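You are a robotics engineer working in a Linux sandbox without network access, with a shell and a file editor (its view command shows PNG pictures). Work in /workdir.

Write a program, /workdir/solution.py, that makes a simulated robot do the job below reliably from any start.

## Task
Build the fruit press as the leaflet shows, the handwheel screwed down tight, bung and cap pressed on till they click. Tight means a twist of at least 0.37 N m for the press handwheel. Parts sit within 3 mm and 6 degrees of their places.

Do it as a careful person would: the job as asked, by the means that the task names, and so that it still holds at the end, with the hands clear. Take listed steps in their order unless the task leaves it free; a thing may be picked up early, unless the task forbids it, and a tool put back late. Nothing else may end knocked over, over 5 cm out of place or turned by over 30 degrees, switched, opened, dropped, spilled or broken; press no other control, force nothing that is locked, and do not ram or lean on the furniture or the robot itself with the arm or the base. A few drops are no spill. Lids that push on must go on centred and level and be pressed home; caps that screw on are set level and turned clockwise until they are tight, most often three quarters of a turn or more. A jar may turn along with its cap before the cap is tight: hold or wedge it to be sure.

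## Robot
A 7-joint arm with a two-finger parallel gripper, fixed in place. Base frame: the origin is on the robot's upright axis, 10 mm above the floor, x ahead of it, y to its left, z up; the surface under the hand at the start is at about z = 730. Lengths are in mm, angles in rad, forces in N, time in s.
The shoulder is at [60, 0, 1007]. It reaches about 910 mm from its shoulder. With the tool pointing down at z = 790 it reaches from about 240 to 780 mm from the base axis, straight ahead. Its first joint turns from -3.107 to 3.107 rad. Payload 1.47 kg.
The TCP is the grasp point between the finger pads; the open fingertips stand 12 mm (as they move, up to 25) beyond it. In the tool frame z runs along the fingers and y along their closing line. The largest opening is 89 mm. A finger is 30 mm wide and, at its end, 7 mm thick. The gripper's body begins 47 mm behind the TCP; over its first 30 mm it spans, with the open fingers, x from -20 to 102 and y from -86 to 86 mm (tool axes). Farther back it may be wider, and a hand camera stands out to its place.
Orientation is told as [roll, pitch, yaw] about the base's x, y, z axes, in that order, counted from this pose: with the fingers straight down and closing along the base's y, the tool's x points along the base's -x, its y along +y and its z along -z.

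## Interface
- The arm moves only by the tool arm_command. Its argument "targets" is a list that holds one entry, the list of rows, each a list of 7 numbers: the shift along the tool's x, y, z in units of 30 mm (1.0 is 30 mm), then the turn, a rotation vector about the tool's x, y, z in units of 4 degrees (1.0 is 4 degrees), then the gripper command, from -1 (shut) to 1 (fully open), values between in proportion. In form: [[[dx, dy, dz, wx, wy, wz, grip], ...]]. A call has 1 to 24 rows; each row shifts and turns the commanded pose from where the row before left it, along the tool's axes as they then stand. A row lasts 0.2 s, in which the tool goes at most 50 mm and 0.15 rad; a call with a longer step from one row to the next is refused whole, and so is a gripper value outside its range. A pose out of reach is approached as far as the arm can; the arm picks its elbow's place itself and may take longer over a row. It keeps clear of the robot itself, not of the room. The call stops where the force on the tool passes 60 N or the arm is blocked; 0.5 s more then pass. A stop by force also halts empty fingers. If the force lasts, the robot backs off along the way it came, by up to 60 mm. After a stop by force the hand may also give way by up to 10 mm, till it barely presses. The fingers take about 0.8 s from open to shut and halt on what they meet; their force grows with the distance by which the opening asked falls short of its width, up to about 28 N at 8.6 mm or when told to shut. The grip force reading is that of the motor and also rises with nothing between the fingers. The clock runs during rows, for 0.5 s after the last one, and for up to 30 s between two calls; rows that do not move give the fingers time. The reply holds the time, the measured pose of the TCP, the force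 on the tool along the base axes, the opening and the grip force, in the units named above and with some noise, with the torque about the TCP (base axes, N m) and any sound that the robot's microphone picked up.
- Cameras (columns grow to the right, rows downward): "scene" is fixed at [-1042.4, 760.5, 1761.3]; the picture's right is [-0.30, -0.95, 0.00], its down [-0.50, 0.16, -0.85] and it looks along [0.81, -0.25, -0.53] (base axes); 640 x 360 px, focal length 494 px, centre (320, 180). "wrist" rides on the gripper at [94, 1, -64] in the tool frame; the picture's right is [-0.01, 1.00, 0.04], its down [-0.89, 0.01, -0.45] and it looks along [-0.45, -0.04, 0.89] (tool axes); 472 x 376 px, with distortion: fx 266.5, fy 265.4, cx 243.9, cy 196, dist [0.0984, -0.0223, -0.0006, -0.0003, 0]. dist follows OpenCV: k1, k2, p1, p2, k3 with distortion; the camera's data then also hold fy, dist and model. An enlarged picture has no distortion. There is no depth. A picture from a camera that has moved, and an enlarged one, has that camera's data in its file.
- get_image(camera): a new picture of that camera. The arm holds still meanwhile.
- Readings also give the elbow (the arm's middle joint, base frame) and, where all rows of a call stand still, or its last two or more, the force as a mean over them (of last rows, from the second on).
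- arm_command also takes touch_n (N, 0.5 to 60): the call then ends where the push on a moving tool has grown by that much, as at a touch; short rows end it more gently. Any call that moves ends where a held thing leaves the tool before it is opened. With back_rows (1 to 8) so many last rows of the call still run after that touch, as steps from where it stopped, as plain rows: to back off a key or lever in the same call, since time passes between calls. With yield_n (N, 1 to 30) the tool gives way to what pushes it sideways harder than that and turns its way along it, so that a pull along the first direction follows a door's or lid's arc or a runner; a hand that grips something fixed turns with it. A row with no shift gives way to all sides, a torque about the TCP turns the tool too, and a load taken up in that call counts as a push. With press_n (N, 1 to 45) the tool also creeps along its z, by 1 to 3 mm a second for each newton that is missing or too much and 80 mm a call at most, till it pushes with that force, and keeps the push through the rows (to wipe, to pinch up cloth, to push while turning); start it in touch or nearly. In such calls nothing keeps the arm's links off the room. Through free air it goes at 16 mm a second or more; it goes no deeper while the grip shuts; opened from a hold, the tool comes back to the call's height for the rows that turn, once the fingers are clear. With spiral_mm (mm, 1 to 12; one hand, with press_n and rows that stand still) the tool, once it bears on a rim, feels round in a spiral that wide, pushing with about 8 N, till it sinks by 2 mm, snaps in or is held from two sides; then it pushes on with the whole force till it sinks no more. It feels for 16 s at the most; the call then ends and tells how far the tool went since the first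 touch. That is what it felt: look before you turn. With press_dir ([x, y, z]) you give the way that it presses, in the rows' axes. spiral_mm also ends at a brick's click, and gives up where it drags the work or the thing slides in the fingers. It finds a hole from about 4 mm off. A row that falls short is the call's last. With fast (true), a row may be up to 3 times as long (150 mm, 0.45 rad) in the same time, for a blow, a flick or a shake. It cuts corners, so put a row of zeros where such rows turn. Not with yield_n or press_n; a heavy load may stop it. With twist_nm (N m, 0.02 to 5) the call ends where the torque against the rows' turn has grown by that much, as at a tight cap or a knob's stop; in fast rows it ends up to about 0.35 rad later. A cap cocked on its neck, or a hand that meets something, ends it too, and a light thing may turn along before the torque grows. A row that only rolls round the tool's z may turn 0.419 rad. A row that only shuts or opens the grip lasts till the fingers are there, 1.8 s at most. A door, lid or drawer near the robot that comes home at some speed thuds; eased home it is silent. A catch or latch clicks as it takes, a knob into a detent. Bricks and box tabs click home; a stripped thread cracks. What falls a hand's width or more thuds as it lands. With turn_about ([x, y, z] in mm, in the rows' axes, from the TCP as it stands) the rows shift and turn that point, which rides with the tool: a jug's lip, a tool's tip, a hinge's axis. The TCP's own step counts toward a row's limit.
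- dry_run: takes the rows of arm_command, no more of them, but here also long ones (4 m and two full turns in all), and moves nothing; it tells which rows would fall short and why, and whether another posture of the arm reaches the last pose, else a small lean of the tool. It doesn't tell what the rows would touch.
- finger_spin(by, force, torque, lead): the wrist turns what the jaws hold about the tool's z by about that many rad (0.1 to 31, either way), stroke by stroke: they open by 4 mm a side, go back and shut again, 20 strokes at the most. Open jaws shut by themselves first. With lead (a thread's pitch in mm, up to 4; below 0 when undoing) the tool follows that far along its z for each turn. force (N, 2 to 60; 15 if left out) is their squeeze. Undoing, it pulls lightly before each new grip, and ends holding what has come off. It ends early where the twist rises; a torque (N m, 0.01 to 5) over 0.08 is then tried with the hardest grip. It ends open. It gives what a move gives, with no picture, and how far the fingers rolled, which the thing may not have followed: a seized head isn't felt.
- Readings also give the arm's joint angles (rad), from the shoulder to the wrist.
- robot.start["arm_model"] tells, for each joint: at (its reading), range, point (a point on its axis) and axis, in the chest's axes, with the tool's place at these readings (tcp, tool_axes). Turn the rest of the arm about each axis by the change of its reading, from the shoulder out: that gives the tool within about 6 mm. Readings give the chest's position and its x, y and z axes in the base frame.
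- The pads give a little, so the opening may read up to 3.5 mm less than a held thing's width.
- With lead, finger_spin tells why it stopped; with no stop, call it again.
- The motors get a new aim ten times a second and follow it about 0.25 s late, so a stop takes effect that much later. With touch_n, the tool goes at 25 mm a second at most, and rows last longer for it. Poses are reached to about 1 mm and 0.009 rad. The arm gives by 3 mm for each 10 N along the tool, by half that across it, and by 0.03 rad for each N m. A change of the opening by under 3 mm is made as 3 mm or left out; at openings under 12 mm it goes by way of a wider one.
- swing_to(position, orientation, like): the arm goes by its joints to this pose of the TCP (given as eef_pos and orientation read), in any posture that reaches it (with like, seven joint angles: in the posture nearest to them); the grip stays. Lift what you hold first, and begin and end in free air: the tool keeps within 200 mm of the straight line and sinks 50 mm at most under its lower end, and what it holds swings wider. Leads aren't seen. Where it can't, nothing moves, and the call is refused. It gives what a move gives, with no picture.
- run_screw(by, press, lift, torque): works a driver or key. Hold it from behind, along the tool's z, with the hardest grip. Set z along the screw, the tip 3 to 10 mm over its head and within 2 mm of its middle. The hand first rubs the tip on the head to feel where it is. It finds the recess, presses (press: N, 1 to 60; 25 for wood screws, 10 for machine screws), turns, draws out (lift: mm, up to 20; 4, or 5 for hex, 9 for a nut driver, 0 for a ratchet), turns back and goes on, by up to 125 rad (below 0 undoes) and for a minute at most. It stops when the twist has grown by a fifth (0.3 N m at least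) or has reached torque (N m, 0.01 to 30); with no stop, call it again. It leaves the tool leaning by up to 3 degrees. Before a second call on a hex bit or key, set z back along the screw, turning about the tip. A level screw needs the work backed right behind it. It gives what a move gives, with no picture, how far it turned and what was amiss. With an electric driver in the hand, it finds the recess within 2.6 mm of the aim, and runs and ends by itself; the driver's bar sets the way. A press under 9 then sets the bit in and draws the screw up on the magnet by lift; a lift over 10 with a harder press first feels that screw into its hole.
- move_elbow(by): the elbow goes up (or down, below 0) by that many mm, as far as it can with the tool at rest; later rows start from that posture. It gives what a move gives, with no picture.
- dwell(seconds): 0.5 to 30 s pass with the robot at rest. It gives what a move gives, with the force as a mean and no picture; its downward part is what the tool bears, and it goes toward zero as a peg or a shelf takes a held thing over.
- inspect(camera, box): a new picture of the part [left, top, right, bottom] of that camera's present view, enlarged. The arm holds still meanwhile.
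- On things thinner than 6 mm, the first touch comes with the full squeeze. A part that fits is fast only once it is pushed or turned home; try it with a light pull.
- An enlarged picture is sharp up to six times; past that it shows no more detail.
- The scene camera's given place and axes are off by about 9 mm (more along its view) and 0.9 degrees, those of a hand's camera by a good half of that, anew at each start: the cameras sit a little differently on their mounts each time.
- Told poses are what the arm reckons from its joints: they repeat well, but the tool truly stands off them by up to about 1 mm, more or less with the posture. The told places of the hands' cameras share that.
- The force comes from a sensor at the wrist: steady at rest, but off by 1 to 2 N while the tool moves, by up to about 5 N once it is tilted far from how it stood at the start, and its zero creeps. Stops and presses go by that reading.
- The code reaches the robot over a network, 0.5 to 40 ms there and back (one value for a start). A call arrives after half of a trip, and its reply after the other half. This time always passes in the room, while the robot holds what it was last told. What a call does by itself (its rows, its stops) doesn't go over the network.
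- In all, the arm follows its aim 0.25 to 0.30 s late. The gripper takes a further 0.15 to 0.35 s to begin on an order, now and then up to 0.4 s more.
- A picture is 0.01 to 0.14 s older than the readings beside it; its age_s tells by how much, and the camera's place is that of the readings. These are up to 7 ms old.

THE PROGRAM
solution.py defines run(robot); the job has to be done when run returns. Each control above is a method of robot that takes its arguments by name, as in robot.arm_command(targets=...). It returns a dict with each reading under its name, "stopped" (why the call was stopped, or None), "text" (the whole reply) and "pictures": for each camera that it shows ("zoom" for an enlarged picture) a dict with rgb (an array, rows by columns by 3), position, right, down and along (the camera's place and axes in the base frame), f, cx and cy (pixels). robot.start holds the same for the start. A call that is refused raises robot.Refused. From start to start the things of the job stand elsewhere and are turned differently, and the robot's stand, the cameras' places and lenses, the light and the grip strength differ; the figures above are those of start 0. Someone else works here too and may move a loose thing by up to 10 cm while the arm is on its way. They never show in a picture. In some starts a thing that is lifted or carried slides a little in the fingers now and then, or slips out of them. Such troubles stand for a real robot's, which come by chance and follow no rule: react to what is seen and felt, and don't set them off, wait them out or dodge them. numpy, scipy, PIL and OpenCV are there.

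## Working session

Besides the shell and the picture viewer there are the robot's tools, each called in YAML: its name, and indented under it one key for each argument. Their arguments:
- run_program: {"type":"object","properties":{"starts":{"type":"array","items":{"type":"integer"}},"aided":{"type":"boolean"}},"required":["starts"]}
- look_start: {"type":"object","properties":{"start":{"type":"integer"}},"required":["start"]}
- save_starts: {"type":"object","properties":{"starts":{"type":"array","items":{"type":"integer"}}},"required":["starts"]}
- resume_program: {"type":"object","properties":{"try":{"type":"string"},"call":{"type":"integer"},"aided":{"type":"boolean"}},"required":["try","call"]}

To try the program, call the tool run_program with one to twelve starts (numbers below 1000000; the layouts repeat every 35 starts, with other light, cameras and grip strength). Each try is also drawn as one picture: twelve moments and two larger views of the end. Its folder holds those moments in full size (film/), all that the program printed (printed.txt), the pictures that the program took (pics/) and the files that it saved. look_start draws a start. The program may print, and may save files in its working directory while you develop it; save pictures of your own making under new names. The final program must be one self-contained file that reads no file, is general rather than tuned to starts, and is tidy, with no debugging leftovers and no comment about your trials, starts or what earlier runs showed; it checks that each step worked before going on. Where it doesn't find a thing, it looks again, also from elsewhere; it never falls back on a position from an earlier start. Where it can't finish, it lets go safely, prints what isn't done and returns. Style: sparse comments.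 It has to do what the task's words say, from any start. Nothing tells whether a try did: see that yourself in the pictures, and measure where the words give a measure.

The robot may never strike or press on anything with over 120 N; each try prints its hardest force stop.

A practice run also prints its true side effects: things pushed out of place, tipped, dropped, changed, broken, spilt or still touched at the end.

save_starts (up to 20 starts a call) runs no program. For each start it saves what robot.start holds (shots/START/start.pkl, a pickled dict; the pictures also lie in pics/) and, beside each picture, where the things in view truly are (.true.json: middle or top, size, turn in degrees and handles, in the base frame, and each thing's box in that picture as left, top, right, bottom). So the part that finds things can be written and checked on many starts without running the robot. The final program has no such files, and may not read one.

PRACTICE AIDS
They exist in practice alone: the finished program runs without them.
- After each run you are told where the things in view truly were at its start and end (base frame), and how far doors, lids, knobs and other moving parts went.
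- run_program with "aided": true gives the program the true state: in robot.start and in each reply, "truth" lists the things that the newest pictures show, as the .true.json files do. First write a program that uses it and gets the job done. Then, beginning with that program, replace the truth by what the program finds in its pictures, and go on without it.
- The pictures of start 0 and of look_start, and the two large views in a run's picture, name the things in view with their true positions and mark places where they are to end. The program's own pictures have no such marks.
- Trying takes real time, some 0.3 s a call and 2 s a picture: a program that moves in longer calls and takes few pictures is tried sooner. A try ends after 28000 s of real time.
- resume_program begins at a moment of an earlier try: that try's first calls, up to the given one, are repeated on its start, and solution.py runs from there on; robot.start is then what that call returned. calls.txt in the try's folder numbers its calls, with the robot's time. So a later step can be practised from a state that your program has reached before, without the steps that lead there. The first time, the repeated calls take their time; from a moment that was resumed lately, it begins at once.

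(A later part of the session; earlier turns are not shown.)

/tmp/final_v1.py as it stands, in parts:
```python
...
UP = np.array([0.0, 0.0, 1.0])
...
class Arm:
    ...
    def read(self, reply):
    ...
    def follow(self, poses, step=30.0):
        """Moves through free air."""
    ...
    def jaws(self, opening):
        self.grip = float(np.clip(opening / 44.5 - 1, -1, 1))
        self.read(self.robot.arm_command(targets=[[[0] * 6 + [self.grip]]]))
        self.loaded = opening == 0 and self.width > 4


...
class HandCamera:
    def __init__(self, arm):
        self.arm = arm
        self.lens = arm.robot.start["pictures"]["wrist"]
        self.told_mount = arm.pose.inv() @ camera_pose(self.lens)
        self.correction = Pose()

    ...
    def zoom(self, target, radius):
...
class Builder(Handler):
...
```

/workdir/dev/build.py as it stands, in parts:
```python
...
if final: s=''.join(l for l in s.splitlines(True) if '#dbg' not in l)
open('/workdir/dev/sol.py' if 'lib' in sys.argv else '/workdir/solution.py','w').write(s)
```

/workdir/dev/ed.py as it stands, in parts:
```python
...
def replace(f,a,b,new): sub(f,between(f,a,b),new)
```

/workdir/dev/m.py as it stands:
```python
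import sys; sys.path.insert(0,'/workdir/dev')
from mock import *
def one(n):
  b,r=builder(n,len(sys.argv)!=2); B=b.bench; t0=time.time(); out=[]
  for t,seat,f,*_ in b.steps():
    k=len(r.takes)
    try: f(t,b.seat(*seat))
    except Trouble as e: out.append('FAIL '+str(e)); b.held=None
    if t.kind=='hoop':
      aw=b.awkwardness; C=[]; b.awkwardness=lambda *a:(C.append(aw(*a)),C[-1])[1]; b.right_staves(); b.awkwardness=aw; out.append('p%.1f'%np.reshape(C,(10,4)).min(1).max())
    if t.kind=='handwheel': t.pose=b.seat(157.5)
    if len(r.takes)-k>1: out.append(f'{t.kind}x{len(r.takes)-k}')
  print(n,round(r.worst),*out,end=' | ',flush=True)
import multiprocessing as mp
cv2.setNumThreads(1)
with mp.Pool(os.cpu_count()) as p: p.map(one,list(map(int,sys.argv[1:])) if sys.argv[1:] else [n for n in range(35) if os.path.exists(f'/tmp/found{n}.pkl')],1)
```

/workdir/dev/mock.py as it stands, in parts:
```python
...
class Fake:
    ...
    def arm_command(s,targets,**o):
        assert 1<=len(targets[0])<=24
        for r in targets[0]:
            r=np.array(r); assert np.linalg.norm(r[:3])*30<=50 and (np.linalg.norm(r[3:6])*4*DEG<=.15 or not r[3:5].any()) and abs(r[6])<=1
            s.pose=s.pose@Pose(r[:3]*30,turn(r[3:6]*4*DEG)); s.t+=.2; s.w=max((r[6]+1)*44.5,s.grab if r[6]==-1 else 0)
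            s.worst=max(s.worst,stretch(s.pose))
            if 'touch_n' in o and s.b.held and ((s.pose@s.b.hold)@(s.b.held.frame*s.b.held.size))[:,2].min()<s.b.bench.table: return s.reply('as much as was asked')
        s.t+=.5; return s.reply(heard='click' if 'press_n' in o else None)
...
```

View /tmp/z.png

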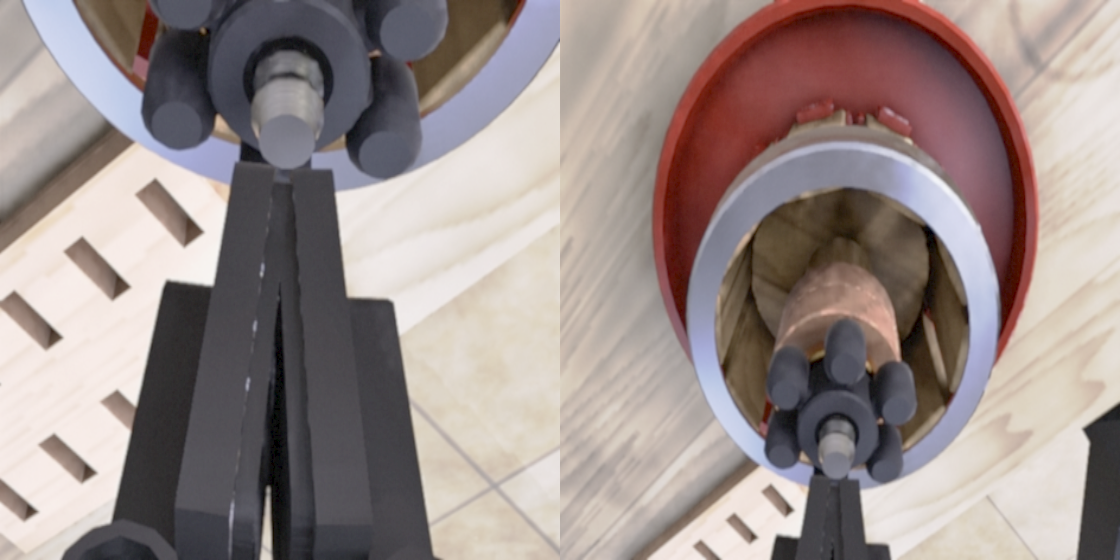

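```bash
cd /workdir; cat > solution.py <<'E'
def run(robot):
    for rows in ([[0]*6+[-1]], [[0,0,-0.3,0,0,0,-1]]*3, [[0,0,-0.6,0,0,0,-1]]*6, [[0]*6+[-1]]*3):
        r = robot.arm_command(targets=[rows])
        print(r["t"], r["width"], r["grasp_force"], r["stopped"], r.get("heard"))
E
```

```text
(no output)
```

resume_program:
  try: "061_start81"
  call: 1

```text
start 81: the program ran to its end; ended at 7 s after 4 calls; force stops 0; side effects: none; picture: runs/062_start81/film.png
truly, at the start (base frame, mm): oak stave middle [538.0, -46.0, 796.0], turned 119.0 degrees; oak stave middle [503.0, -66.0, 796.0], turned 119.0 degrees; oak stave middle [469.0, -85.0, 796.0], turned 119.0 degrees; oak stave middle [435.0, -104.0, 796.0], turned 119.0 degrees; oak stave middle [401.0, -124.0, 796.0], turned 119.0 degrees; oak stave middle [567.0, -99.0, 796.0], turned 119.0 degrees; oak stave middle [533.0, -118.0, 796.0], turned 119.0 degrees; oak stave middle [499.0, -137.0, 796.0], turned 119.0 degrees; oak stave middle [464.0, -157.0, 796.0], turned 119.0 degrees; oak stave middle [430.0, -176.0, 796.0], turned 119.0 degrees; basket hoop middle [27.0, -413.0, 758.0], turned -60.0 degrees; drain grid middle [-10.0, -537.0, 756.0], turned 22.0 degrees; pressing plate middle [229.0, -608.0, 776.0], turned -71.0 degrees; pressing block middle [309.0, -523.0, 758.0], turned -146.0 degrees; pressing block middle [83.0, -582.0, 758.0], turned -38.0 degrees; thrust ring middle [185.0, -247.0, 752.0], turned 143.0 degrees
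truly, at the end (base frame, mm): oak stave middle [538.0, -46.0, 796.0], turned 119.0 degrees; oak stave middle [503.0, -66.0, 796.0], turned 119.0 degrees; oak stave middle [469.0, -85.0, 796.0], turned 119.0 degrees; oak stave middle [435.0, -104.0, 796.0], turned 119.0 degrees; oak stave middle [401.0, -124.0, 796.0], turned 119.0 degrees; oak stave middle [567.0, -99.0, 796.0], turned 119.0 degrees; oak stave middle [533.0, -118.0, 796.0], turned 119.0 degrees; oak stave middle [499.0, -137.0, 796.0], turned 119.0 degrees; oak stave middle [464.0, -157.0, 796.0], turned 119.0 degrees; oak stave middle [430.0, -176.0, 796.0], turned 119.0 degrees; basket hoop middle [27.0, -413.0, 758.0], turned -60.0 degrees; drain grid middle [-10.0, -537.0, 756.0], turned 22.0 degrees; pressing plate middle [229.0, -608.0, 776.0], turned -71.0 degrees; pressing block middle [309.0, -523.0, 758.0], turned -146.0 degrees; pressing block middle [83.0, -582.0, 758.0], turned -38.0 degrees; thrust ring middle [185.0, -247.0, 752.0], turned 143.0 degrees
3.1 0.0 23.1 None None
4.3 0.0 22.8 None None
6.0 0.0 22.8 None None
7.2 0.0 22.6 None None
```

```bash
cd /workdir; cat > solution.py <<'E'
def run(robot):
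    print(robot.start["text"][:900])
    for rows in ([[0]*6+[-1]], [[0,0,-0.3,0,0,0,-1]]*3):
        r = robot.arm_command(targets=[rows])
        print(r["t"], r["width"], r["grasp_force"], r["stopped"], r.get("heard"))
E
grep -n "loaded" /tmp/final_v1.py
```

```text
173:        self.grip, self.loaded = 1.0, False
211:        if "left the tool" in (self.reply["stopped"] or "") or self.loaded and self.width < 3:
212:            self.loaded = False
285:        self.resync_loaded()
287:    def resync_loaded(self):
301:        self.loaded = opening == 0 and self.width > 4
1943:        arm.resync_loaded()
```

resume_program:
  try: "061_start81"
  call: 866

```text
start 81: the program ran to its end; ended at 1213 s after 2 calls; force stops 0; side effects: none; picture: runs/063_start81/film.png
truly, at the start (base frame, mm): oak stave middle [538.0, -46.0, 796.0], turned 119.0 degrees; oak stave middle [503.0, -66.0, 796.0], turned 119.0 degrees; oak stave middle [469.0, -85.0, 796.0], turned 119.0 degrees; oak stave middle [435.0, -104.0, 796.0], turned 119.0 degrees; oak stave middle [401.0, -124.0, 796.0], turned 119.0 degrees; oak stave middle [567.0, -99.0, 796.0], turned 119.0 degrees; oak stave middle [533.0, -118.0, 796.0], turned 119.0 degrees; oak stave middle [499.0, -137.0, 796.0], turned 119.0 degrees; oak stave middle [464.0, -157.0, 796.0], turned 119.0 degrees; oak stave middle [430.0, -176.0, 796.0], turned 119.0 degrees; basket hoop middle [27.0, -413.0, 758.0], turned -60.0 degrees; drain grid middle [-10.0, -537.0, 756.0], turned 22.0 degrees; pressing plate middle [229.0, -608.0, 776.0], turned -71.0 degrees; pressing block middle [309.0, -523.0, 758.0], turned -146.0 degrees; pressing block middle [83.0, -582.0, 758.0], turned -38.0 degrees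; thrust ring middle [185.0, -247.0, 752.0], turned 143.0 degrees
truly, at the end (base frame, mm): oak stave middle [410.0, -309.0, 823.0], turned 144.0 degrees; oak stave middle [428.0, -371.0, 822.0], turned 71.0 degrees; oak stave middle [374.0, -406.0, 822.0], turned 178.0 degrees; oak stave middle [327.0, -366.0, 822.0], turned 106.0 degrees; oak stave middle [329.0, -334.0, 822.0], turned -110.0 degrees; oak stave middle [427.0, -337.0, 822.0], turned 106.0 degrees; oak stave middle [406.0, -398.0, 822.0], turned -147.0 degrees; oak stave middle [344.0, -393.0, 822.0], turned 140.0 degrees; oak stave middle [347.0, -310.0, 822.0], turned -146.0 degrees; oak stave middle [378.0, -299.0, 822.0], turned -180.0 degrees; basket hoop middle [382.0, -353.0, 858.0], turned -2.0 degrees; drain grid middle [376.0, -351.0, 788.0], turned -113.0 degrees; pressing plate middle [421.0, -346.0, 880.0], turned 108.0 degrees; pressing block middle [309.0, -523.0, 758.0], turned -146.0 degrees; thrust ring middle [185.0, -247.0, 752.0], turned 143.0 degrees; press handwheel middle [600.0, -332.0, 757.0], turned 52.0 degrees
t: 1211.2
eef_pos: [359.1, -329.9, 981.2]
orientation: [0.005, 0.005, -2.735]
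ft_force: [-0.4, -0.8, 0.3]
moment: [0.13, -0.07, 0.02]
width: 0.0
grasp_force: 22.8
joint angles: [1.201, -1.587, -0.972, 1.974, -1.33, 2.117, -0.311]
elbow: [-6.2, -289.0, 1032.1]
joints allow a turn about the tool's z of: [3.491, -2.793]
chest position: [-0.0, -0.1, 1007.0]
chest axes: [[1.0, 0.0, 0.0], [0.0, 1.0, 0.0], [0.0, 0.0, 1.0]]
1211.9 0.0 22.3 None None
1213.1 0.0 22.5 None None
```

```bash
cd /workdir; cmp runs/061_start81/solution.py /tmp/final_v1.py && echo same; python3 -c "
import cv2;print(cv2.imread('runs/061_start81/pics/923_zoom.png').shape)"; python3 - <<'E'
s=open('/tmp/final_v1.py').read()
s=s[:s.index('def run(robot)')]+'''
def run(robot):
    b = Builder(robot)
    b.arm.jaws(0)
    b.arm.follow([b.arm.aim + 20 * UP])
    print(b.arm.width)
    b.camera.zoom(b.arm.pose @ [0, 0, 22], 28)
'''
s=s.replace('self.lens = arm.robot.start["pictures"]["wrist"]','self.lens = arm.robot.get_image(camera="wrist")["pictures"]["wrist"]')
open('/workdir/solution.py','w').write(s)
E
```

```text
same
(376, 472, 3)
```

resume_program:
  try: "061_start81"
  call: 1

```text
start 81: the program ran to its end; ended at 4 s after 4 calls; force stops 0; side effects: none; picture: runs/064_start81/film.png
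truly, at the start (base frame, mm): oak stave middle [538.0, -46.0, 796.0], turned 119.0 degrees; oak stave middle [503.0, -66.0, 796.0], turned 119.0 degrees; oak stave middle [469.0, -85.0, 796.0], turned 119.0 degrees; oak stave middle [435.0, -104.0, 796.0], turned 119.0 degrees; oak stave middle [401.0, -124.0, 796.0], turned 119.0 degrees; oak stave middle [567.0, -99.0, 796.0], turned 119.0 degrees; oak stave middle [533.0, -118.0, 796.0], turned 119.0 degrees; oak stave middle [499.0, -137.0, 796.0], turned 119.0 degrees; oak stave middle [464.0, -157.0, 796.0], turned 119.0 degrees; oak stave middle [430.0, -176.0, 796.0], turned 119.0 degrees; basket hoop middle [27.0, -413.0, 758.0], turned -60.0 degrees; drain grid middle [-10.0, -537.0, 756.0], turned 22.0 degrees; pressing plate middle [229.0, -608.0, 776.0], turned -71.0 degrees; pressing block middle [309.0, -523.0, 758.0], turned -146.0 degrees; pressing block middle [83.0, -582.0, 758.0], turned -38.0 degrees; thrust ring middle [185.0, -247.0, 752.0], turned 143.0 degrees
truly, at the end (base frame, mm): oak stave middle [538.0, -46.0, 796.0], turned 119.0 degrees; oak stave middle [503.0, -66.0, 796.0], turned 119.0 degrees; oak stave middle [469.0, -85.0, 796.0], turned 119.0 degrees; oak stave middle [435.0, -104.0, 796.0], turned 119.0 degrees; oak stave middle [401.0, -124.0, 796.0], turned 119.0 degrees; oak stave middle [567.0, -99.0, 796.0], turned 119.0 degrees; oak stave middle [533.0, -118.0, 796.0], turned 119.0 degrees; oak stave middle [499.0, -137.0, 796.0], turned 119.0 degrees; oak stave middle [464.0, -157.0, 796.0], turned 119.0 degrees; oak stave middle [430.0, -176.0, 796.0], turned 119.0 degrees; basket hoop middle [27.0, -413.0, 758.0], turned -60.0 degrees; drain grid middle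 [-10.0, -537.0, 756.0], turned 22.0 degrees; pressing plate middle [229.0, -608.0, 776.0], turned -71.0 degrees; pressing block middle [309.0, -523.0, 758.0], turned -146.0 degrees; pressing block middle [83.0, -582.0, 758.0], turned -38.0 degrees; thrust ring middle [185.0, -247.0, 752.0], turned 143.0 degrees
0.0
```

```bash
cd /workdir; cp /tmp/final_v1.py solution.py; python3 - <<'E'
import cv2,glob,numpy as np
a=[cv2.imread(f) for f in ['/workdir/runs/061_start81/pics/923_zoom.png']+glob.glob('/workdir/runs/064_start81/pics/*zoom.png')]
cv2.imwrite('/tmp/z.png',np.uint8(255*(np.hstack(a)/255)**0.55))
E
```

```text
(no output)
```

View /tmp/z.png

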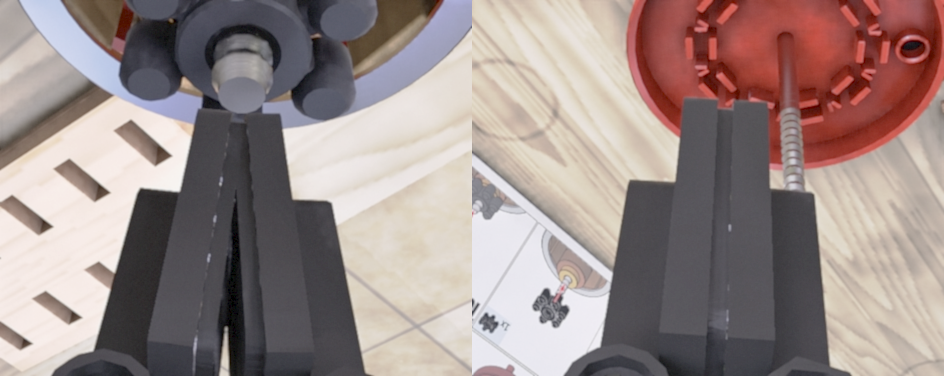

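```bash
cd /workdir; python3 - <<'E'
p='dev/src/b_arm.py'
s=open(p).read()
for old,new in (
 ("self.grip, self.loaded = 1.0, False","self.grip, self.empty_below = 1.0, -np.inf"),
 ("or self.loaded and self.width < 3:","or self.width < self.empty_below:"),
 ("            self.loaded = False\n","            self.empty_below = -np.inf\n"),
 ("self.loaded = opening == 0 and self.width > 4","self.empty_below = np.clip(self.width / 2, 3, 6) if opening == 0 and self.width > 4 else -np.inf")):
    if new not in s:
        assert s.count(old)==1,old
        s=s.replace(old,new)
open(p,'w').write(s)
E
grep -n "\.loaded" dev/src/*.py; python3 dev/build.py lib; python3 dev/build.py final; python3 -m py_compile solution.py; diff /tmp/final_v1.py solution.py; cp solution.py /tmp/final_v2.py; cd dev; timeout 500 python3 m.py 0 2>&1 | tail -2 | cut -c1-200; cmp ../solution.py /tmp/final_v2.py && echo same
```

```text
173c173
<         self.grip, self.loaded = 1.0, False
---
>         self.grip, self.empty_below = 1.0, -np.inf
211,212c211,212
<         if "left the tool" in (self.reply["stopped"] or "") or self.loaded and self.width < 3:
<             self.loaded = False
---
>         if "left the tool" in (self.reply["stopped"] or "") or self.width < self.empty_below:
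>             self.empty_below = -np.inf
301c301
<         self.loaded = opening == 0 and self.width > 4
---
>         self.empty_below = np.clip(self.width / 2, 3, 6) if opening == 0 and self.width > 4 else -np.inf
   heard click 634
0 615 bungx3 p1.9 | 
same
```

```bash
cd /workdir; cmp solution.py /tmp/final_v2.py && echo same; ls -d runs/06[4-9]* | tr '\n' ' '
```

```text
same
runs/064_start81 
```

run_program:
  starts: [83,85,86,88,89,90,91,92,93,94,95,116]

```text
start 83: the program ran to its end; ended at 1819 s after 1230 calls; force stops 0; side effects: none; picture: runs/065_start83/film.png
truly, at the start (base frame, mm): oak stave middle [378.0, 535.0, 787.0], turned -173.0 degrees; oak stave middle [383.0, 496.0, 787.0], turned -173.0 degrees; oak stave middle [387.0, 456.0, 787.0], turned -173.0 degrees; oak stave middle [392.0, 417.0, 787.0], turned -173.0 degrees; oak stave middle [396.0, 378.0, 787.0], turned -173.0 degrees; oak stave middle [438.0, 542.0, 787.0], turned -173.0 degrees; oak stave middle [442.0, 503.0, 787.0], turned -173.0 degrees; oak stave middle [447.0, 463.0, 787.0], turned -173.0 degrees; oak stave middle [451.0, 424.0, 787.0], turned -173.0 degrees; oak stave middle [456.0, 385.0, 787.0], turned -173.0 degrees; basket hoop middle [413.0, -104.0, 749.0], turned -37.0 degrees; drain grid middle [448.0, -242.0, 747.0], turned -27.0 degrees; pressing plate middle [624.0, 16.0, 768.0], turned -157.0 degrees; pressing block middle [547.0, -350.0, 749.0], turned 138.0 degrees; pressing block middle [308.0, 572.0, 749.0], turned -45.0 degrees; thrust ring middle [340.0, 163.0, 743.0], turned 10.0 degrees
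truly, at the end (base frame, mm): oak stave middle [512.0, 204.0, 814.0], turned -114.0 degrees; oak stave middle [566.0, 236.0, 814.0], turned 172.0 degrees; oak stave middle [613.0, 194.0, 814.0], turned -77.0 degrees; oak stave middle [588.0, 136.0, 814.0], turned 31.0 degrees; oak stave middle [525.0, 143.0, 814.0], turned 137.0 degrees; oak stave middle [534.0, 229.0, 814.0], turned -151.0 degrees; oak stave middle [596.0, 222.0, 814.0], turned 138.0 degrees; oak stave middle [610.0, 161.0, 814.0], turned -113.0 degrees; oak stave middle [556.0, 129.0, 814.0], turned 174.0 degrees; oak stave middle [508.0, 172.0, 814.0], turned -77.0 degrees; basket hoop middle [560.0, 182.0, 849.0], turned -29.0 degrees; pressing plate middle [562.0, 183.0, 815.0], turned -115.0 degrees; pressing block middle [561.0, 184.0, 871.0], turned 45.0 degrees; pressing block middle [562.0, 183.0, 852.0], turned 57.0 degrees; thrust ring middle [561.0, 183.0, 884.0], turned -8.0 degrees; press handwheel middle [561.0, 183.0, 896.0], turned -21.0 degrees
drain grid: it slipped out of the fingers
stave: it slipped out of the fingers
pressing plate: the pressing plate does not show where it was
The press is built.

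start 85: the program ran to its end; ended at 1307 s after 870 calls; force stops 0; side effects: none; picture: runs/065_start85/film.png
truly, at the start (base frame, mm): oak stave middle [701.0, 178.0, 793.0], turned 142.0 degrees; oak stave middle [676.0, 147.0, 793.0], turned 142.0 degrees; oak stave middle [651.0, 115.0, 793.0], turned 142.0 degrees; oak stave middle [626.0, 83.0, 793.0], turned 142.0 degrees; oak stave middle [601.0, 52.0, 793.0], turned 142.0 degrees; oak stave middle [749.0, 140.0, 793.0], turned 142.0 degrees; oak stave middle [724.0, 109.0, 793.0], turned 142.0 degrees; oak stave middle [699.0, 77.0, 793.0], turned 142.0 degrees; oak stave middle [674.0, 45.0, 793.0], turned 142.0 degrees; oak stave middle [649.0, 14.0, 793.0], turned 142.0 degrees; basket hoop middle [384.0, -341.0, 754.0], turned 118.0 degrees; drain grid middle [252.0, -516.0, 751.0], turned 66.0 degrees; pressing plate middle [541.0, -390.0, 773.0], turned 71.0 degrees; pressing block middle [597.0, -492.0, 753.0], turned 129.0 degrees; pressing block middle [536.0, -547.0, 753.0], turned -151.0 degrees; thrust ring middle [502.0, -70.0, 748.0], turned 94.0 degrees
truly, at the end (base frame, mm): oak stave middle [616.0, -147.0, 819.0], turned 154.0 degrees; oak stave middle [645.0, -204.0, 819.0], turned 80.0 degrees; oak stave middle [599.0, -249.0, 819.0], turned -172.0 degrees; oak stave middle [542.0, -220.0, 819.0], turned 116.0 degrees; oak stave middle [552.0, -156.0, 819.0], turned -135.0 degrees; oak stave middle [639.0, -171.0, 819.0], turned 117.0 degrees; oak stave middle [629.0, -234.0, 819.0], turned -135.0 degrees; oak stave middle [567.0, -244.0, 820.0], turned 155.0 degrees; oak stave middle [537.0, -187.0, 819.0], turned 81.0 degrees; oak stave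 middle [583.0, -141.0, 819.0], turned -170.0 degrees; basket hoop middle [591.0, -195.0, 855.0], turned 148.0 degrees; pressing plate middle [591.0, -195.0, 820.0], turned 94.0 degrees; pressing block middle [591.0, -195.0, 878.0], turned 32.0 degrees; pressing block middle [590.0, -196.0, 859.0], turned 8.0 degrees; thrust ring middle [592.0, -195.0, 891.0], turned -19.0 degrees; press handwheel middle [591.0, -195.0, 903.0], turned 168.0 degrees
The press is built.

start 86: the program ran to its end; ended at 1081 s after 734 calls; force stops 0; side effects: none; picture: runs/065_start86/film.png
truly, at the start (base frame, mm): oak stave middle [527.0, 333.0, 786.0], turned 164.0 degrees; oak stave middle [516.0, 293.0, 786.0], turned 164.0 degrees; oak stave middle [504.0, 253.0, 786.0], turned 164.0 degrees; oak stave middle [492.0, 213.0, 786.0], turned 164.0 degrees; oak stave middle [481.0, 172.0, 786.0], turned 164.0 degrees; oak stave middle [589.0, 316.0, 786.0], turned 164.0 degrees; oak stave middle [577.0, 275.0, 786.0], turned 164.0 degrees; oak stave middle [565.0, 235.0, 786.0], turned 164.0 degrees; oak stave middle [554.0, 195.0, 786.0], turned 164.0 degrees; oak stave middle [542.0, 155.0, 786.0], turned 164.0 degrees; basket hoop middle [418.0, -333.0, 746.0], turned 112.0 degrees; drain grid middle [612.0, -482.0, 743.0], turned 104.0 degrees; pressing plate middle [649.0, -276.0, 765.0], turned 80.0 degrees; pressing block middle [702.0, -399.0, 745.0], turned -78.0 degrees; pressing block middle [855.0, -339.0, 745.0], turned -141.0 degrees; thrust ring middle [394.0, -139.0, 739.0], turned -127.0 degrees
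truly, at the end (base frame, mm): oak stave middle [521.0, 21.0, 814.0], turned -161.0 degrees; oak stave middle [585.0, 1.0, 814.0], turned 127.0 degrees; oak stave middle [586.0, -65.0, 814.0], turned -125.0 degrees; oak stave middle [523.0, -87.0, 814.0], turned 162.0 degrees; oak stave middle [483.0, -34.0, 814.0], turned 92.0 degrees; oak stave middle [556.0, 22.0, 814.0], turned 163.0 degrees; oak stave middle [596.0, -32.0, 814.0], turned 90.0 degrees; oak stave middle [558.0, -87.0, 814.0], turned -161.0 degrees; oak stave middle [494.0, -67.0, 814.0], turned 127.0 degrees; oak stave middle [493.0, -1.0, 814.0], turned -126.0 degrees; basket hoop middle [539.0, -33.0, 851.0], turned 155.0 degrees; pressing plate middle [539.0, -32.0, 815.0], turned -122.0 degrees; pressing block middle [539.0, -32.0, 855.0], turned -24.0 degrees; pressing block middle [539.0, -33.0, 875.0], turned 153.0 degrees; thrust ring middle [540.0, -33.0, 889.0], turned -104.0 degrees; press handwheel middle [539.0, -33.0, 902.0], turned -2.0 degrees
The press is built.

start 88: the program ran to its end; ended at 1306 s after 901 calls; force stops 0; side effects: none; picture: runs/065_start88/film.png
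truly, at the start (base frame, mm): oak stave middle [318.0, 517.0, 786.0], turned 171.0 degrees; oak stave middle [311.0, 477.0, 786.0], turned 171.0 degrees; oak stave middle [305.0, 438.0, 786.0], turned 171.0 degrees; oak stave middle [298.0, 398.0, 786.0], turned 169.0 degrees; oak stave middle [292.0, 359.0, 786.0], turned 171.0 degrees; oak stave middle [378.0, 507.0, 786.0], turned 171.0 degrees; oak stave middle [372.0, 468.0, 786.0], turned 171.0 degrees; oak stave middle [365.0, 428.0, 786.0], turned 171.0 degrees; oak stave middle [358.0, 388.0, 786.0], turned 171.0 degrees; oak stave middle [352.0, 349.0, 786.0], turned 171.0 degrees; basket hoop middle [465.0, -142.0, 747.0], turned -173.0 degrees; drain grid middle [530.0, -317.0, 745.0], turned 108.0 degrees; pressing plate middle [630.0, -106.0, 766.0], turned 161.0 degrees; pressing block middle [399.0, -397.0, 747.0], turned -70.0 degrees; pressing block middle [357.0, -314.0, 747.0], turned -90.0 degrees; thrust ring middle [417.0, 304.0, 741.0], turned -13.0 degrees
truly, at the end (base frame, mm): oak stave middle [482.0, 206.0, 812.0], turned -143.0 degrees; oak stave middle [513.0, 217.0, 812.0], turned -178.0 degrees; oak stave middle [566.0, 181.0, 812.0], turned -71.0 degrees; oak stave middle [547.0, 119.0, 812.0], turned -142.0 degrees; oak stave middle [484.0, 118.0, 812.0], turned 145.0 degrees; oak stave middle [545.0, 208.0, 812.0], turned 145.0 degrees; oak stave middle [566.0, 148.0, 812.0], turned -107.0 degrees; oak stave middle [515.0, 108.0, 812.0], turned -180.0 degrees; oak stave middle [463.0, 145.0, 812.0], turned -71.0 degrees; oak stave middle [462.0, 178.0, 812.0], turned -108.0 degrees; basket hoop middle [515.0, 162.0, 848.0], turned -135.0 degrees; pressing plate middle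 [515.0, 163.0, 813.0], turned -174.0 degrees; pressing block middle [515.0, 162.0, 870.0], turned 153.0 degrees; pressing block middle [514.0, 162.0, 851.0], turned 137.0 degrees; thrust ring middle [515.0, 163.0, 884.0], turned -10.0 degrees; press handwheel middle [515.0, 163.0, 896.0], turned -71.0 degrees
block: the block does not show where it was
The press is built.

start 89: the program ran to its end; ended at 1524 s after 1048 calls; force stops 1, the hardest at 60 N; side effects: none; picture: runs/065_start89/film.png
truly, at the start (base frame, mm): oak stave middle [157.0, 507.0, 789.0], turned -132.0 degrees; oak stave middle [189.0, 478.0, 789.0], turned -132.0 degrees; oak stave middle [221.0, 450.0, 789.0], turned -132.0 degrees; oak stave middle [253.0, 421.0, 789.0], turned -132.0 degrees; oak stave middle [285.0, 393.0, 789.0], turned -128.0 degrees; oak stave middle [200.0, 555.0, 789.0], turned -132.0 degrees; oak stave middle [232.0, 527.0, 789.0], turned -132.0 degrees; oak stave middle [264.0, 498.0, 789.0], turned -132.0 degrees; oak stave middle [296.0, 470.0, 789.0], turned -132.0 degrees; oak stave middle [328.0, 442.0, 789.0], turned -132.0 degrees; basket hoop middle [501.0, 16.0, 748.0], turned 16.0 degrees; drain grid middle [846.0, 168.0, 745.0], turned -45.0 degrees; pressing plate middle [692.0, 139.0, 768.0], turned -136.0 degrees; pressing block middle [658.0, -71.0, 747.0], turned -77.0 degrees; pressing block middle [609.0, -132.0, 747.0], turned -90.0 degrees; thrust ring middle [526.0, 189.0, 741.0], turned 142.0 degrees
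truly, at the end (base frame, mm): oak stave middle [419.0, 365.0, 818.0], turned -128.0 degrees; oak stave middle [484.0, 385.0, 818.0], turned -19.0 degrees; oak stave middle [523.0, 329.0, 818.0], turned -91.0 degrees; oak stave middle [482.0, 275.0, 818.0], turned -166.0 degrees; oak stave middle [417.0, 297.0, 818.0], turned -54.0 degrees; oak stave middle [448.0, 386.0, 818.0], turned -163.0 degrees; oak stave middle [512.0, 363.0, 818.0], turned -56.0 degrees; oak stave middle [511.0, 295.0, 818.0], turned -128.0 degrees; oak stave middle [446.0, 275.0, 818.0], turned 160.0 degrees; oak stave middle [407.0, 331.0, 818.0], turned -92.0 degrees; basket hoop middle [465.0, 330.0, 856.0], turned 45.0 degrees; pressing plate middle [465.0, 331.0, 819.0], turned -104.0 degrees; pressing block middle [465.0, 331.0, 859.0], turned 177.0 degrees; pressing block middle [466.0, 330.0, 880.0], turned 104.0 degrees; thrust ring middle [465.0, 331.0, 894.0], turned -129.0 degrees; press handwheel middle [465.0, 330.0, 907.0], turned 146.0 degrees
stave: it slipped out of the fingers
The press is built.

start 90: the program ran to its end; ended at 1147 s after 796 calls; force stops 0; side effects: none; picture: runs/065_start90/film.png
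truly, at the start (base frame, mm): oak stave middle [146.0, 725.0, 797.0], turned -150.0 degrees; oak stave middle [166.0, 690.0, 797.0], turned -150.0 degrees; oak stave middle [186.0, 656.0, 797.0], turned -150.0 degrees; oak stave middle [206.0, 622.0, 797.0], turned -150.0 degrees; oak stave middle [226.0, 587.0, 797.0], turned -150.0 degrees; oak stave middle [198.0, 755.0, 797.0], turned -150.0 degrees; oak stave middle [218.0, 721.0, 797.0], turned -150.0 degrees; oak stave middle [238.0, 687.0, 797.0], turned -150.0 degrees; oak stave middle [258.0, 652.0, 797.0], turned -150.0 degrees; oak stave middle [278.0, 618.0, 797.0], turned -150.0 degrees; basket hoop middle [433.0, 154.0, 758.0], turned 22.0 degrees; drain grid middle [535.0, 11.0, 756.0], turned -13.0 degrees; pressing plate middle [596.0, 294.0, 777.0], turned -8.0 degrees; pressing block middle [597.0, -77.0, 758.0], turned -61.0 degrees; pressing block middle [769.0, 362.0, 758.0], turned -123.0 degrees; thrust ring middle [466.0, 292.0, 752.0], turned 55.0 degrees
truly, at the end (base frame, mm): oak stave middle [345.0, 449.0, 823.0], turned -40.0 degrees; oak stave middle [329.0, 512.0, 823.0], turned -112.0 degrees; oak stave middle [383.0, 545.0, 823.0], turned 177.0 degrees; oak stave middle [432.0, 504.0, 823.0], turned -76.0 degrees; oak stave middle [408.0, 445.0, 823.0], turned -147.0 degrees; oak stave middle [327.0, 478.0, 823.0], turned -76.0 degrees; oak stave middle [351.0, 537.0, 823.0], turned -148.0 degrees; oak stave middle [413.0, 532.0, 824.0], turned -42.0 degrees; oak stave middle [429.0, 470.0, 823.0], turned -113.0 degrees; oak stave middle [375.0, 437.0, 823.0], turned 176.0 degrees; basket hoop middle [380.0, 490.0, 859.0], turned 52.0 degrees; pressing plate middle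 [379.0, 491.0, 824.0], turned 165.0 degrees; pressing block middle [379.0, 491.0, 862.0], turned 28.0 degrees; pressing block middle [380.0, 490.0, 881.0], turned -66.0 degrees; thrust ring middle [380.0, 492.0, 894.0], turned 76.0 degrees; press handwheel middle [379.0, 491.0, 907.0], turned -110.0 degrees
thrust ring: it slipped out of the fingers
The press is built.

start 91: the program ran to its end; ended at 1373 s after 918 calls; force stops 0; side effects: none; picture: runs/065_start91/film.png
truly, at the start (base frame, mm): oak stave middle [378.0, 468.0, 787.0], turned -178.0 degrees; oak stave middle [379.0, 428.0, 787.0], turned -178.0 degrees; oak stave middle [380.0, 389.0, 787.0], turned -178.0 degrees; oak stave middle [381.0, 349.0, 787.0], turned -178.0 degrees; oak stave middle [383.0, 309.0, 787.0], turned -178.0 degrees; oak stave middle [438.0, 469.0, 787.0], turned -178.0 degrees; oak stave middle [439.0, 430.0, 787.0], turned -178.0 degrees; oak stave middle [441.0, 390.0, 787.0], turned 5.0 degrees; oak stave middle [442.0, 351.0, 787.0], turned -178.0 degrees; oak stave middle [443.0, 311.0, 787.0], turned 3.0 degrees; basket hoop middle [493.0, -123.0, 748.0], turned -92.0 degrees; drain grid middle [698.0, -236.0, 746.0], turned -100.0 degrees; pressing plate middle [631.0, -49.0, 767.0], turned 2.0 degrees; pressing block middle [374.0, 583.0, 748.0], turned -130.0 degrees; pressing block middle [817.0, 67.0, 748.0], turned -140.0 degrees; thrust ring middle [413.0, 71.0, 742.0], turned -47.0 degrees
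truly, at the end (base frame, mm): oak stave middle [476.0, 184.0, 813.0], turned -114.0 degrees; oak stave middle [530.0, 217.0, 813.0], turned 174.0 degrees; oak stave middle [577.0, 175.0, 813.0], turned -77.0 degrees; oak stave middle [551.0, 117.0, 813.0], turned -149.0 degrees; oak stave middle [489.0, 124.0, 813.0], turned 136.0 degrees; oak stave middle [497.0, 210.0, 813.0], turned -149.0 degrees; oak stave middle [560.0, 204.0, 813.0], turned 139.0 degrees; oak stave middle [574.0, 142.0, 813.0], turned 67.0 degrees; oak stave middle [519.0, 111.0, 813.0], turned 173.0 degrees; oak stave middle [472.0, 153.0, 813.0], turned 100.0 degrees; basket hoop middle [525.0, 164.0, 848.0], turned -64.0 degrees; pressing plate middle [525.0, 164.0, 814.0], turned -130.0 degrees; pressing block middle [525.0, 163.0, 852.0], turned -178.0 degrees; pressing block middle [524.0, 165.0, 870.0], turned 97.0 degrees; thrust ring middle [525.0, 164.0, 883.0], turned 79.0 degrees; press handwheel middle [524.0, 164.0, 896.0], turned -38.0 degrees
The press is built.

start 92: the program ran to its end; ended at 1150 s after 776 calls; force stops 0; side effects: none; picture: runs/065_start92/film.png
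truly, at the start (base frame, mm): oak stave middle [492.0, 551.0, 794.0], turned 165.0 degrees; oak stave middle [481.0, 510.0, 794.0], turned 165.0 degrees; oak stave middle [470.0, 470.0, 794.0], turned 165.0 degrees; oak stave middle [459.0, 430.0, 794.0], turned 165.0 degrees; oak stave middle [449.0, 390.0, 794.0], turned 165.0 degrees; oak stave middle [553.0, 534.0, 794.0], turned 165.0 degrees; oak stave middle [542.0, 494.0, 794.0], turned 165.0 degrees; oak stave middle [531.0, 454.0, 794.0], turned 165.0 degrees; oak stave middle [521.0, 414.0, 794.0], turned 165.0 degrees; oak stave middle [510.0, 373.0, 794.0], turned 165.0 degrees; basket hoop middle [524.0, -138.0, 754.0], turned -66.0 degrees; drain grid middle [721.0, -209.0, 751.0], turned 56.0 degrees; pressing plate middle [652.0, -66.0, 773.0], turned -107.0 degrees; pressing block middle [508.0, -364.0, 753.0], turned -108.0 degrees; pressing block middle [630.0, 420.0, 753.0], turned -35.0 degrees; thrust ring middle [487.0, 315.0, 747.0], turned -106.0 degrees
truly, at the end (base frame, mm): oak stave middle [530.0, 161.0, 822.0], turned -104.0 degrees; oak stave middle [581.0, 205.0, 822.0], turned -176.0 degrees; oak stave middle [636.0, 170.0, 822.0], turned 112.0 degrees; oak stave middle [621.0, 106.0, 822.0], turned -141.0 degrees; oak stave middle [589.0, 92.0, 822.0], turned -177.0 degrees; oak stave middle [548.0, 192.0, 822.0], turned -140.0 degrees; oak stave middle [614.0, 196.0, 822.0], turned 149.0 degrees; oak stave middle [640.0, 135.0, 822.0], turned -102.0 degrees; oak stave middle [554.0, 100.0, 822.0], turned 149.0 degrees; oak stave middle [532.0, 127.0, 822.0], turned 113.0 degrees; basket hoop middle [584.0, 148.0, 859.0], turned -25.0 degrees; pressing plate middle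 [585.0, 148.0, 823.0], turned -84.0 degrees; pressing block middle [585.0, 148.0, 862.0], turned 93.0 degrees; pressing block middle [585.0, 147.0, 882.0], turned 76.0 degrees; thrust ring middle [585.0, 149.0, 896.0], turned -136.0 degrees; press handwheel middle [585.0, 148.0, 909.0], turned 107.0 degrees
bung: the bung does not show where it was
The press is built.

start 93: the program ran to its end; ended at 1663 s after 1124 calls; force stops 0; side effects: none; picture: runs/065_start93/film.png
truly, at the start (base frame, mm): oak stave middle [91.0, 475.0, 780.0], turned -133.0 degrees; oak stave middle [120.0, 448.0, 780.0], turned -133.0 degrees; oak stave middle [148.0, 422.0, 780.0], turned -133.0 degrees; oak stave middle [177.0, 395.0, 780.0], turned -133.0 degrees; oak stave middle [205.0, 369.0, 780.0], turned -133.0 degrees; oak stave middle [131.0, 518.0, 780.0], turned -135.0 degrees; oak stave middle [160.0, 492.0, 780.0], turned -133.0 degrees; oak stave middle [189.0, 465.0, 780.0], turned -133.0 degrees; oak stave middle [217.0, 439.0, 780.0], turned -133.0 degrees; oak stave middle [246.0, 412.0, 780.0], turned -133.0 degrees; basket hoop middle [505.0, 144.0, 742.0], turned 178.0 degrees; drain grid middle [575.0, 9.0, 740.0], turned -51.0 degrees; pressing plate middle [578.0, 339.0, 761.0], turned -168.0 degrees; pressing block middle [768.0, 306.0, 742.0], turned -123.0 degrees; pressing block middle [37.0, 643.0, 742.0], turned -22.0 degrees; thrust ring middle [324.0, 273.0, 737.0], turned 79.0 degrees
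truly, at the end (base frame, mm): oak stave middle [367.0, 394.0, 806.0], turned -49.0 degrees; oak stave middle [361.0, 455.0, 806.0], turned -122.0 degrees; oak stave middle [386.0, 477.0, 806.0], turned -157.0 degrees; oak stave middle [447.0, 463.0, 806.0], turned -49.0 degrees; oak stave middle [452.0, 401.0, 806.0], turned -123.0 degrees; oak stave middle [354.0, 423.0, 806.0], turned -85.0 degrees; oak stave middle [419.0, 480.0, 806.0], turned 167.0 degrees; oak stave middle [459.0, 433.0, 806.0], turned 94.0 degrees; oak stave middle [427.0, 380.0, 806.0], turned -158.0 degrees; oak stave middle [395.0, 378.0, 806.0], turned 166.0 degrees; basket hoop middle [407.0, 430.0, 841.0], turned -159.0 degrees; pressing plate middle [406.0, 429.0, 807.0], turned -151.0 degrees; pressing block middle [406.0, 429.0, 844.0], turned 13.0 degrees; pressing block middle [406.0, 429.0, 863.0], turned 160.0 degrees; thrust ring middle [406.0, 429.0, 876.0], turned 112.0 degrees; press handwheel middle [406.0, 428.0, 888.0], turned -66.0 degrees
stave: it slipped out of the fingers
The press is built.

start 94: the program ran to its end; ended at 1079 s after 732 calls; force stops 0; side effects: none; picture: runs/065_start94/film.png
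truly, at the start (base frame, mm): oak stave middle [677.0, -393.0, 800.0], turned 93.0 degrees; oak stave middle [634.0, -395.0, 800.0], turned 93.0 degrees; oak stave middle [592.0, -397.0, 800.0], turned 93.0 degrees; oak stave middle [549.0, -399.0, 800.0], turned 93.0 degrees; oak stave middle [506.0, -401.0, 800.0], turned 93.0 degrees; oak stave middle [680.0, -458.0, 800.0], turned 93.0 degrees; oak stave middle [637.0, -460.0, 800.0], turned -89.0 degrees; oak stave middle [595.0, -462.0, 800.0], turned 93.0 degrees; oak stave middle [552.0, -464.0, 800.0], turned 93.0 degrees; oak stave middle [509.0, -466.0, 800.0], turned 93.0 degrees; basket hoop middle [89.0, -449.0, 758.0], turned -179.0 degrees; drain grid middle [-140.0, -479.0, 756.0], turned 39.0 degrees; pressing plate middle [181.0, -630.0, 778.0], turned 168.0 degrees; pressing block middle [-131.0, -698.0, 758.0], turned 164.0 degrees; pressing block middle [-63.0, -424.0, 758.0], turned 138.0 degrees; thrust ring middle [263.0, -373.0, 752.0], turned -177.0 degrees
truly, at the end (base frame, mm): oak stave middle [376.0, -471.0, 828.0], turned 130.0 degrees; oak stave middle [383.0, -538.0, 828.0], turned 60.0 degrees; oak stave middle [320.0, -566.0, 828.0], turned 168.0 degrees; oak stave middle [275.0, -515.0, 828.0], turned 95.0 degrees; oak stave middle [310.0, -456.0, 828.0], turned -156.0 degrees; oak stave middle [390.0, -504.0, 828.0], turned 95.0 degrees; oak stave middle [356.0, -563.0, 828.0], turned 23.0 degrees; oak stave middle [289.0, -548.0, 828.0], turned 131.0 degrees; oak stave middle [282.0, -479.0, 828.0], turned 60.0 degrees; oak stave middle [345.0, -452.0, 828.0], turned 167.0 degrees; basket hoop middle [332.0, -509.0, 866.0], turned -160.0 degrees; pressing plate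 middle [333.0, -510.0, 829.0], turned -174.0 degrees; pressing block middle [332.0, -510.0, 890.0], turned -29.0 degrees; pressing block middle [332.0, -509.0, 870.0], turned 155.0 degrees; thrust ring middle [332.0, -509.0, 905.0], turned -100.0 degrees; press handwheel middle [332.0, -509.0, 918.0], turned -104.0 degrees
The press is built.

start 95: the program ran to its end; ended at 1124 s after 745 calls; force stops 0; side effects: none; picture: runs/065_start95/film.png
truly, at the start (base frame, mm): oak stave middle [42.0, 682.0, 798.0], turned -133.0 degrees; oak stave middle [72.0, 655.0, 798.0], turned -133.0 degrees; oak stave middle [102.0, 627.0, 798.0], turned 44.0 degrees; oak stave middle [132.0, 600.0, 798.0], turned -133.0 degrees; oak stave middle [161.0, 572.0, 798.0], turned -133.0 degrees; oak stave middle [84.0, 728.0, 798.0], turned -133.0 degrees; oak stave middle [114.0, 700.0, 798.0], turned -133.0 degrees; oak stave middle [143.0, 673.0, 798.0], turned -133.0 degrees; oak stave middle [173.0, 645.0, 798.0], turned -133.0 degrees; oak stave middle [203.0, 618.0, 798.0], turned -133.0 degrees; basket hoop middle [503.0, 210.0, 759.0], turned -1.0 degrees; drain grid middle [556.0, -53.0, 756.0], turned -76.0 degrees; pressing plate middle [685.0, 277.0, 778.0], turned -44.0 degrees; pressing block middle [381.0, 572.0, 758.0], turned -54.0 degrees; pressing block middle [294.0, 505.0, 758.0], turned -56.0 degrees; thrust ring middle [627.0, 131.0, 753.0], turned -86.0 degrees
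truly, at the end (base frame, mm): oak stave middle [348.0, 412.0, 825.0], turned -137.0 degrees; oak stave middle [413.0, 420.0, 825.0], turned 151.0 degrees; oak stave middle [440.0, 362.0, 825.0], turned 80.0 degrees; oak stave middle [393.0, 317.0, 825.0], turned -175.0 degrees; oak stave middle [336.0, 349.0, 825.0], turned -65.0 degrees; oak stave middle [332.0, 382.0, 825.0], turned -101.0 degrees; oak stave middle [380.0, 427.0, 825.0], turned -174.0 degrees; oak stave middle [435.0, 395.0, 825.0], turned -66.0 degrees; oak stave middle [424.0, 332.0, 825.0], turned -137.0 degrees; oak stave middle [360.0, 324.0, 825.0], turned 151.0 degrees; basket hoop middle [386.0, 371.0, 861.0], turned 25.0 degrees; pressing plate middle [387.0, 372.0, 826.0], turned -155.0 degrees; pressing block middle [387.0, 372.0, 884.0], turned 76.0 degrees; pressing block middle [386.0, 373.0, 865.0], turned -61.0 degrees; thrust ring middle [386.0, 372.0, 897.0], turned -48.0 degrees; press handwheel middle [386.0, 372.0, 910.0], turned 172.0 degrees
The press is built.

start 116: the program ran to its end; ended at 1249 s after 882 calls; force stops 0; side effects: none; picture: runs/065_start116/film.png
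truly, at the start (base frame, mm): oak stave middle [538.0, -46.0, 796.0], turned 119.0 degrees; oak stave middle [503.0, -66.0, 796.0], turned 119.0 degrees; oak stave middle [469.0, -85.0, 796.0], turned 119.0 degrees; oak stave middle [435.0, -104.0, 796.0], turned 119.0 degrees; oak stave middle [401.0, -124.0, 796.0], turned 119.0 degrees; oak stave middle [567.0, -99.0, 796.0], turned 119.0 degrees; oak stave middle [533.0, -118.0, 796.0], turned 119.0 degrees; oak stave middle [499.0, -137.0, 796.0], turned 119.0 degrees; oak stave middle [464.0, -157.0, 796.0], turned 119.0 degrees; oak stave middle [430.0, -176.0, 796.0], turned 119.0 degrees; basket hoop middle [27.0, -413.0, 758.0], turned -60.0 degrees; drain grid middle [-10.0, -537.0, 756.0], turned 22.0 degrees; pressing plate middle [229.0, -608.0, 776.0], turned -71.0 degrees; pressing block middle [309.0, -523.0, 758.0], turned -146.0 degrees; pressing block middle [83.0, -582.0, 758.0], turned -38.0 degrees; thrust ring middle [185.0, -247.0, 752.0], turned 143.0 degrees
truly, at the end (base frame, mm): oak stave middle [409.0, -312.0, 822.0], turned 107.0 degrees; oak stave middle [388.0, -371.0, 822.0], turned 35.0 degrees; oak stave middle [326.0, -370.0, 822.0], turned 143.0 degrees; oak stave middle [308.0, -310.0, 822.0], turned 71.0 degrees; oak stave middle [327.0, -284.0, 822.0], turned -145.0 degrees; oak stave middle [409.0, -344.0, 822.0], turned 71.0 degrees; oak stave middle [357.0, -381.0, 822.0], turned 179.0 degrees; oak stave middle [307.0, -343.0, 822.0], turned 106.0 degrees; oak stave middle [359.0, -274.0, 822.0], turned 179.0 degrees; oak stave middle [389.0, -285.0, 822.0], turned 143.0 degrees; basket hoop middle [358.0, -328.0, 857.0], turned -39.0 degrees; pressing plate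 middle [359.0, -328.0, 823.0], turned -76.0 degrees; pressing block middle [359.0, -328.0, 861.0], turned 44.0 degrees; pressing block middle [358.0, -328.0, 879.0], turned -30.0 degrees; thrust ring middle [357.0, -327.0, 892.0], turned -37.0 degrees; press handwheel middle [358.0, -327.0, 904.0], turned 92.0 degrees
The press is built.
```

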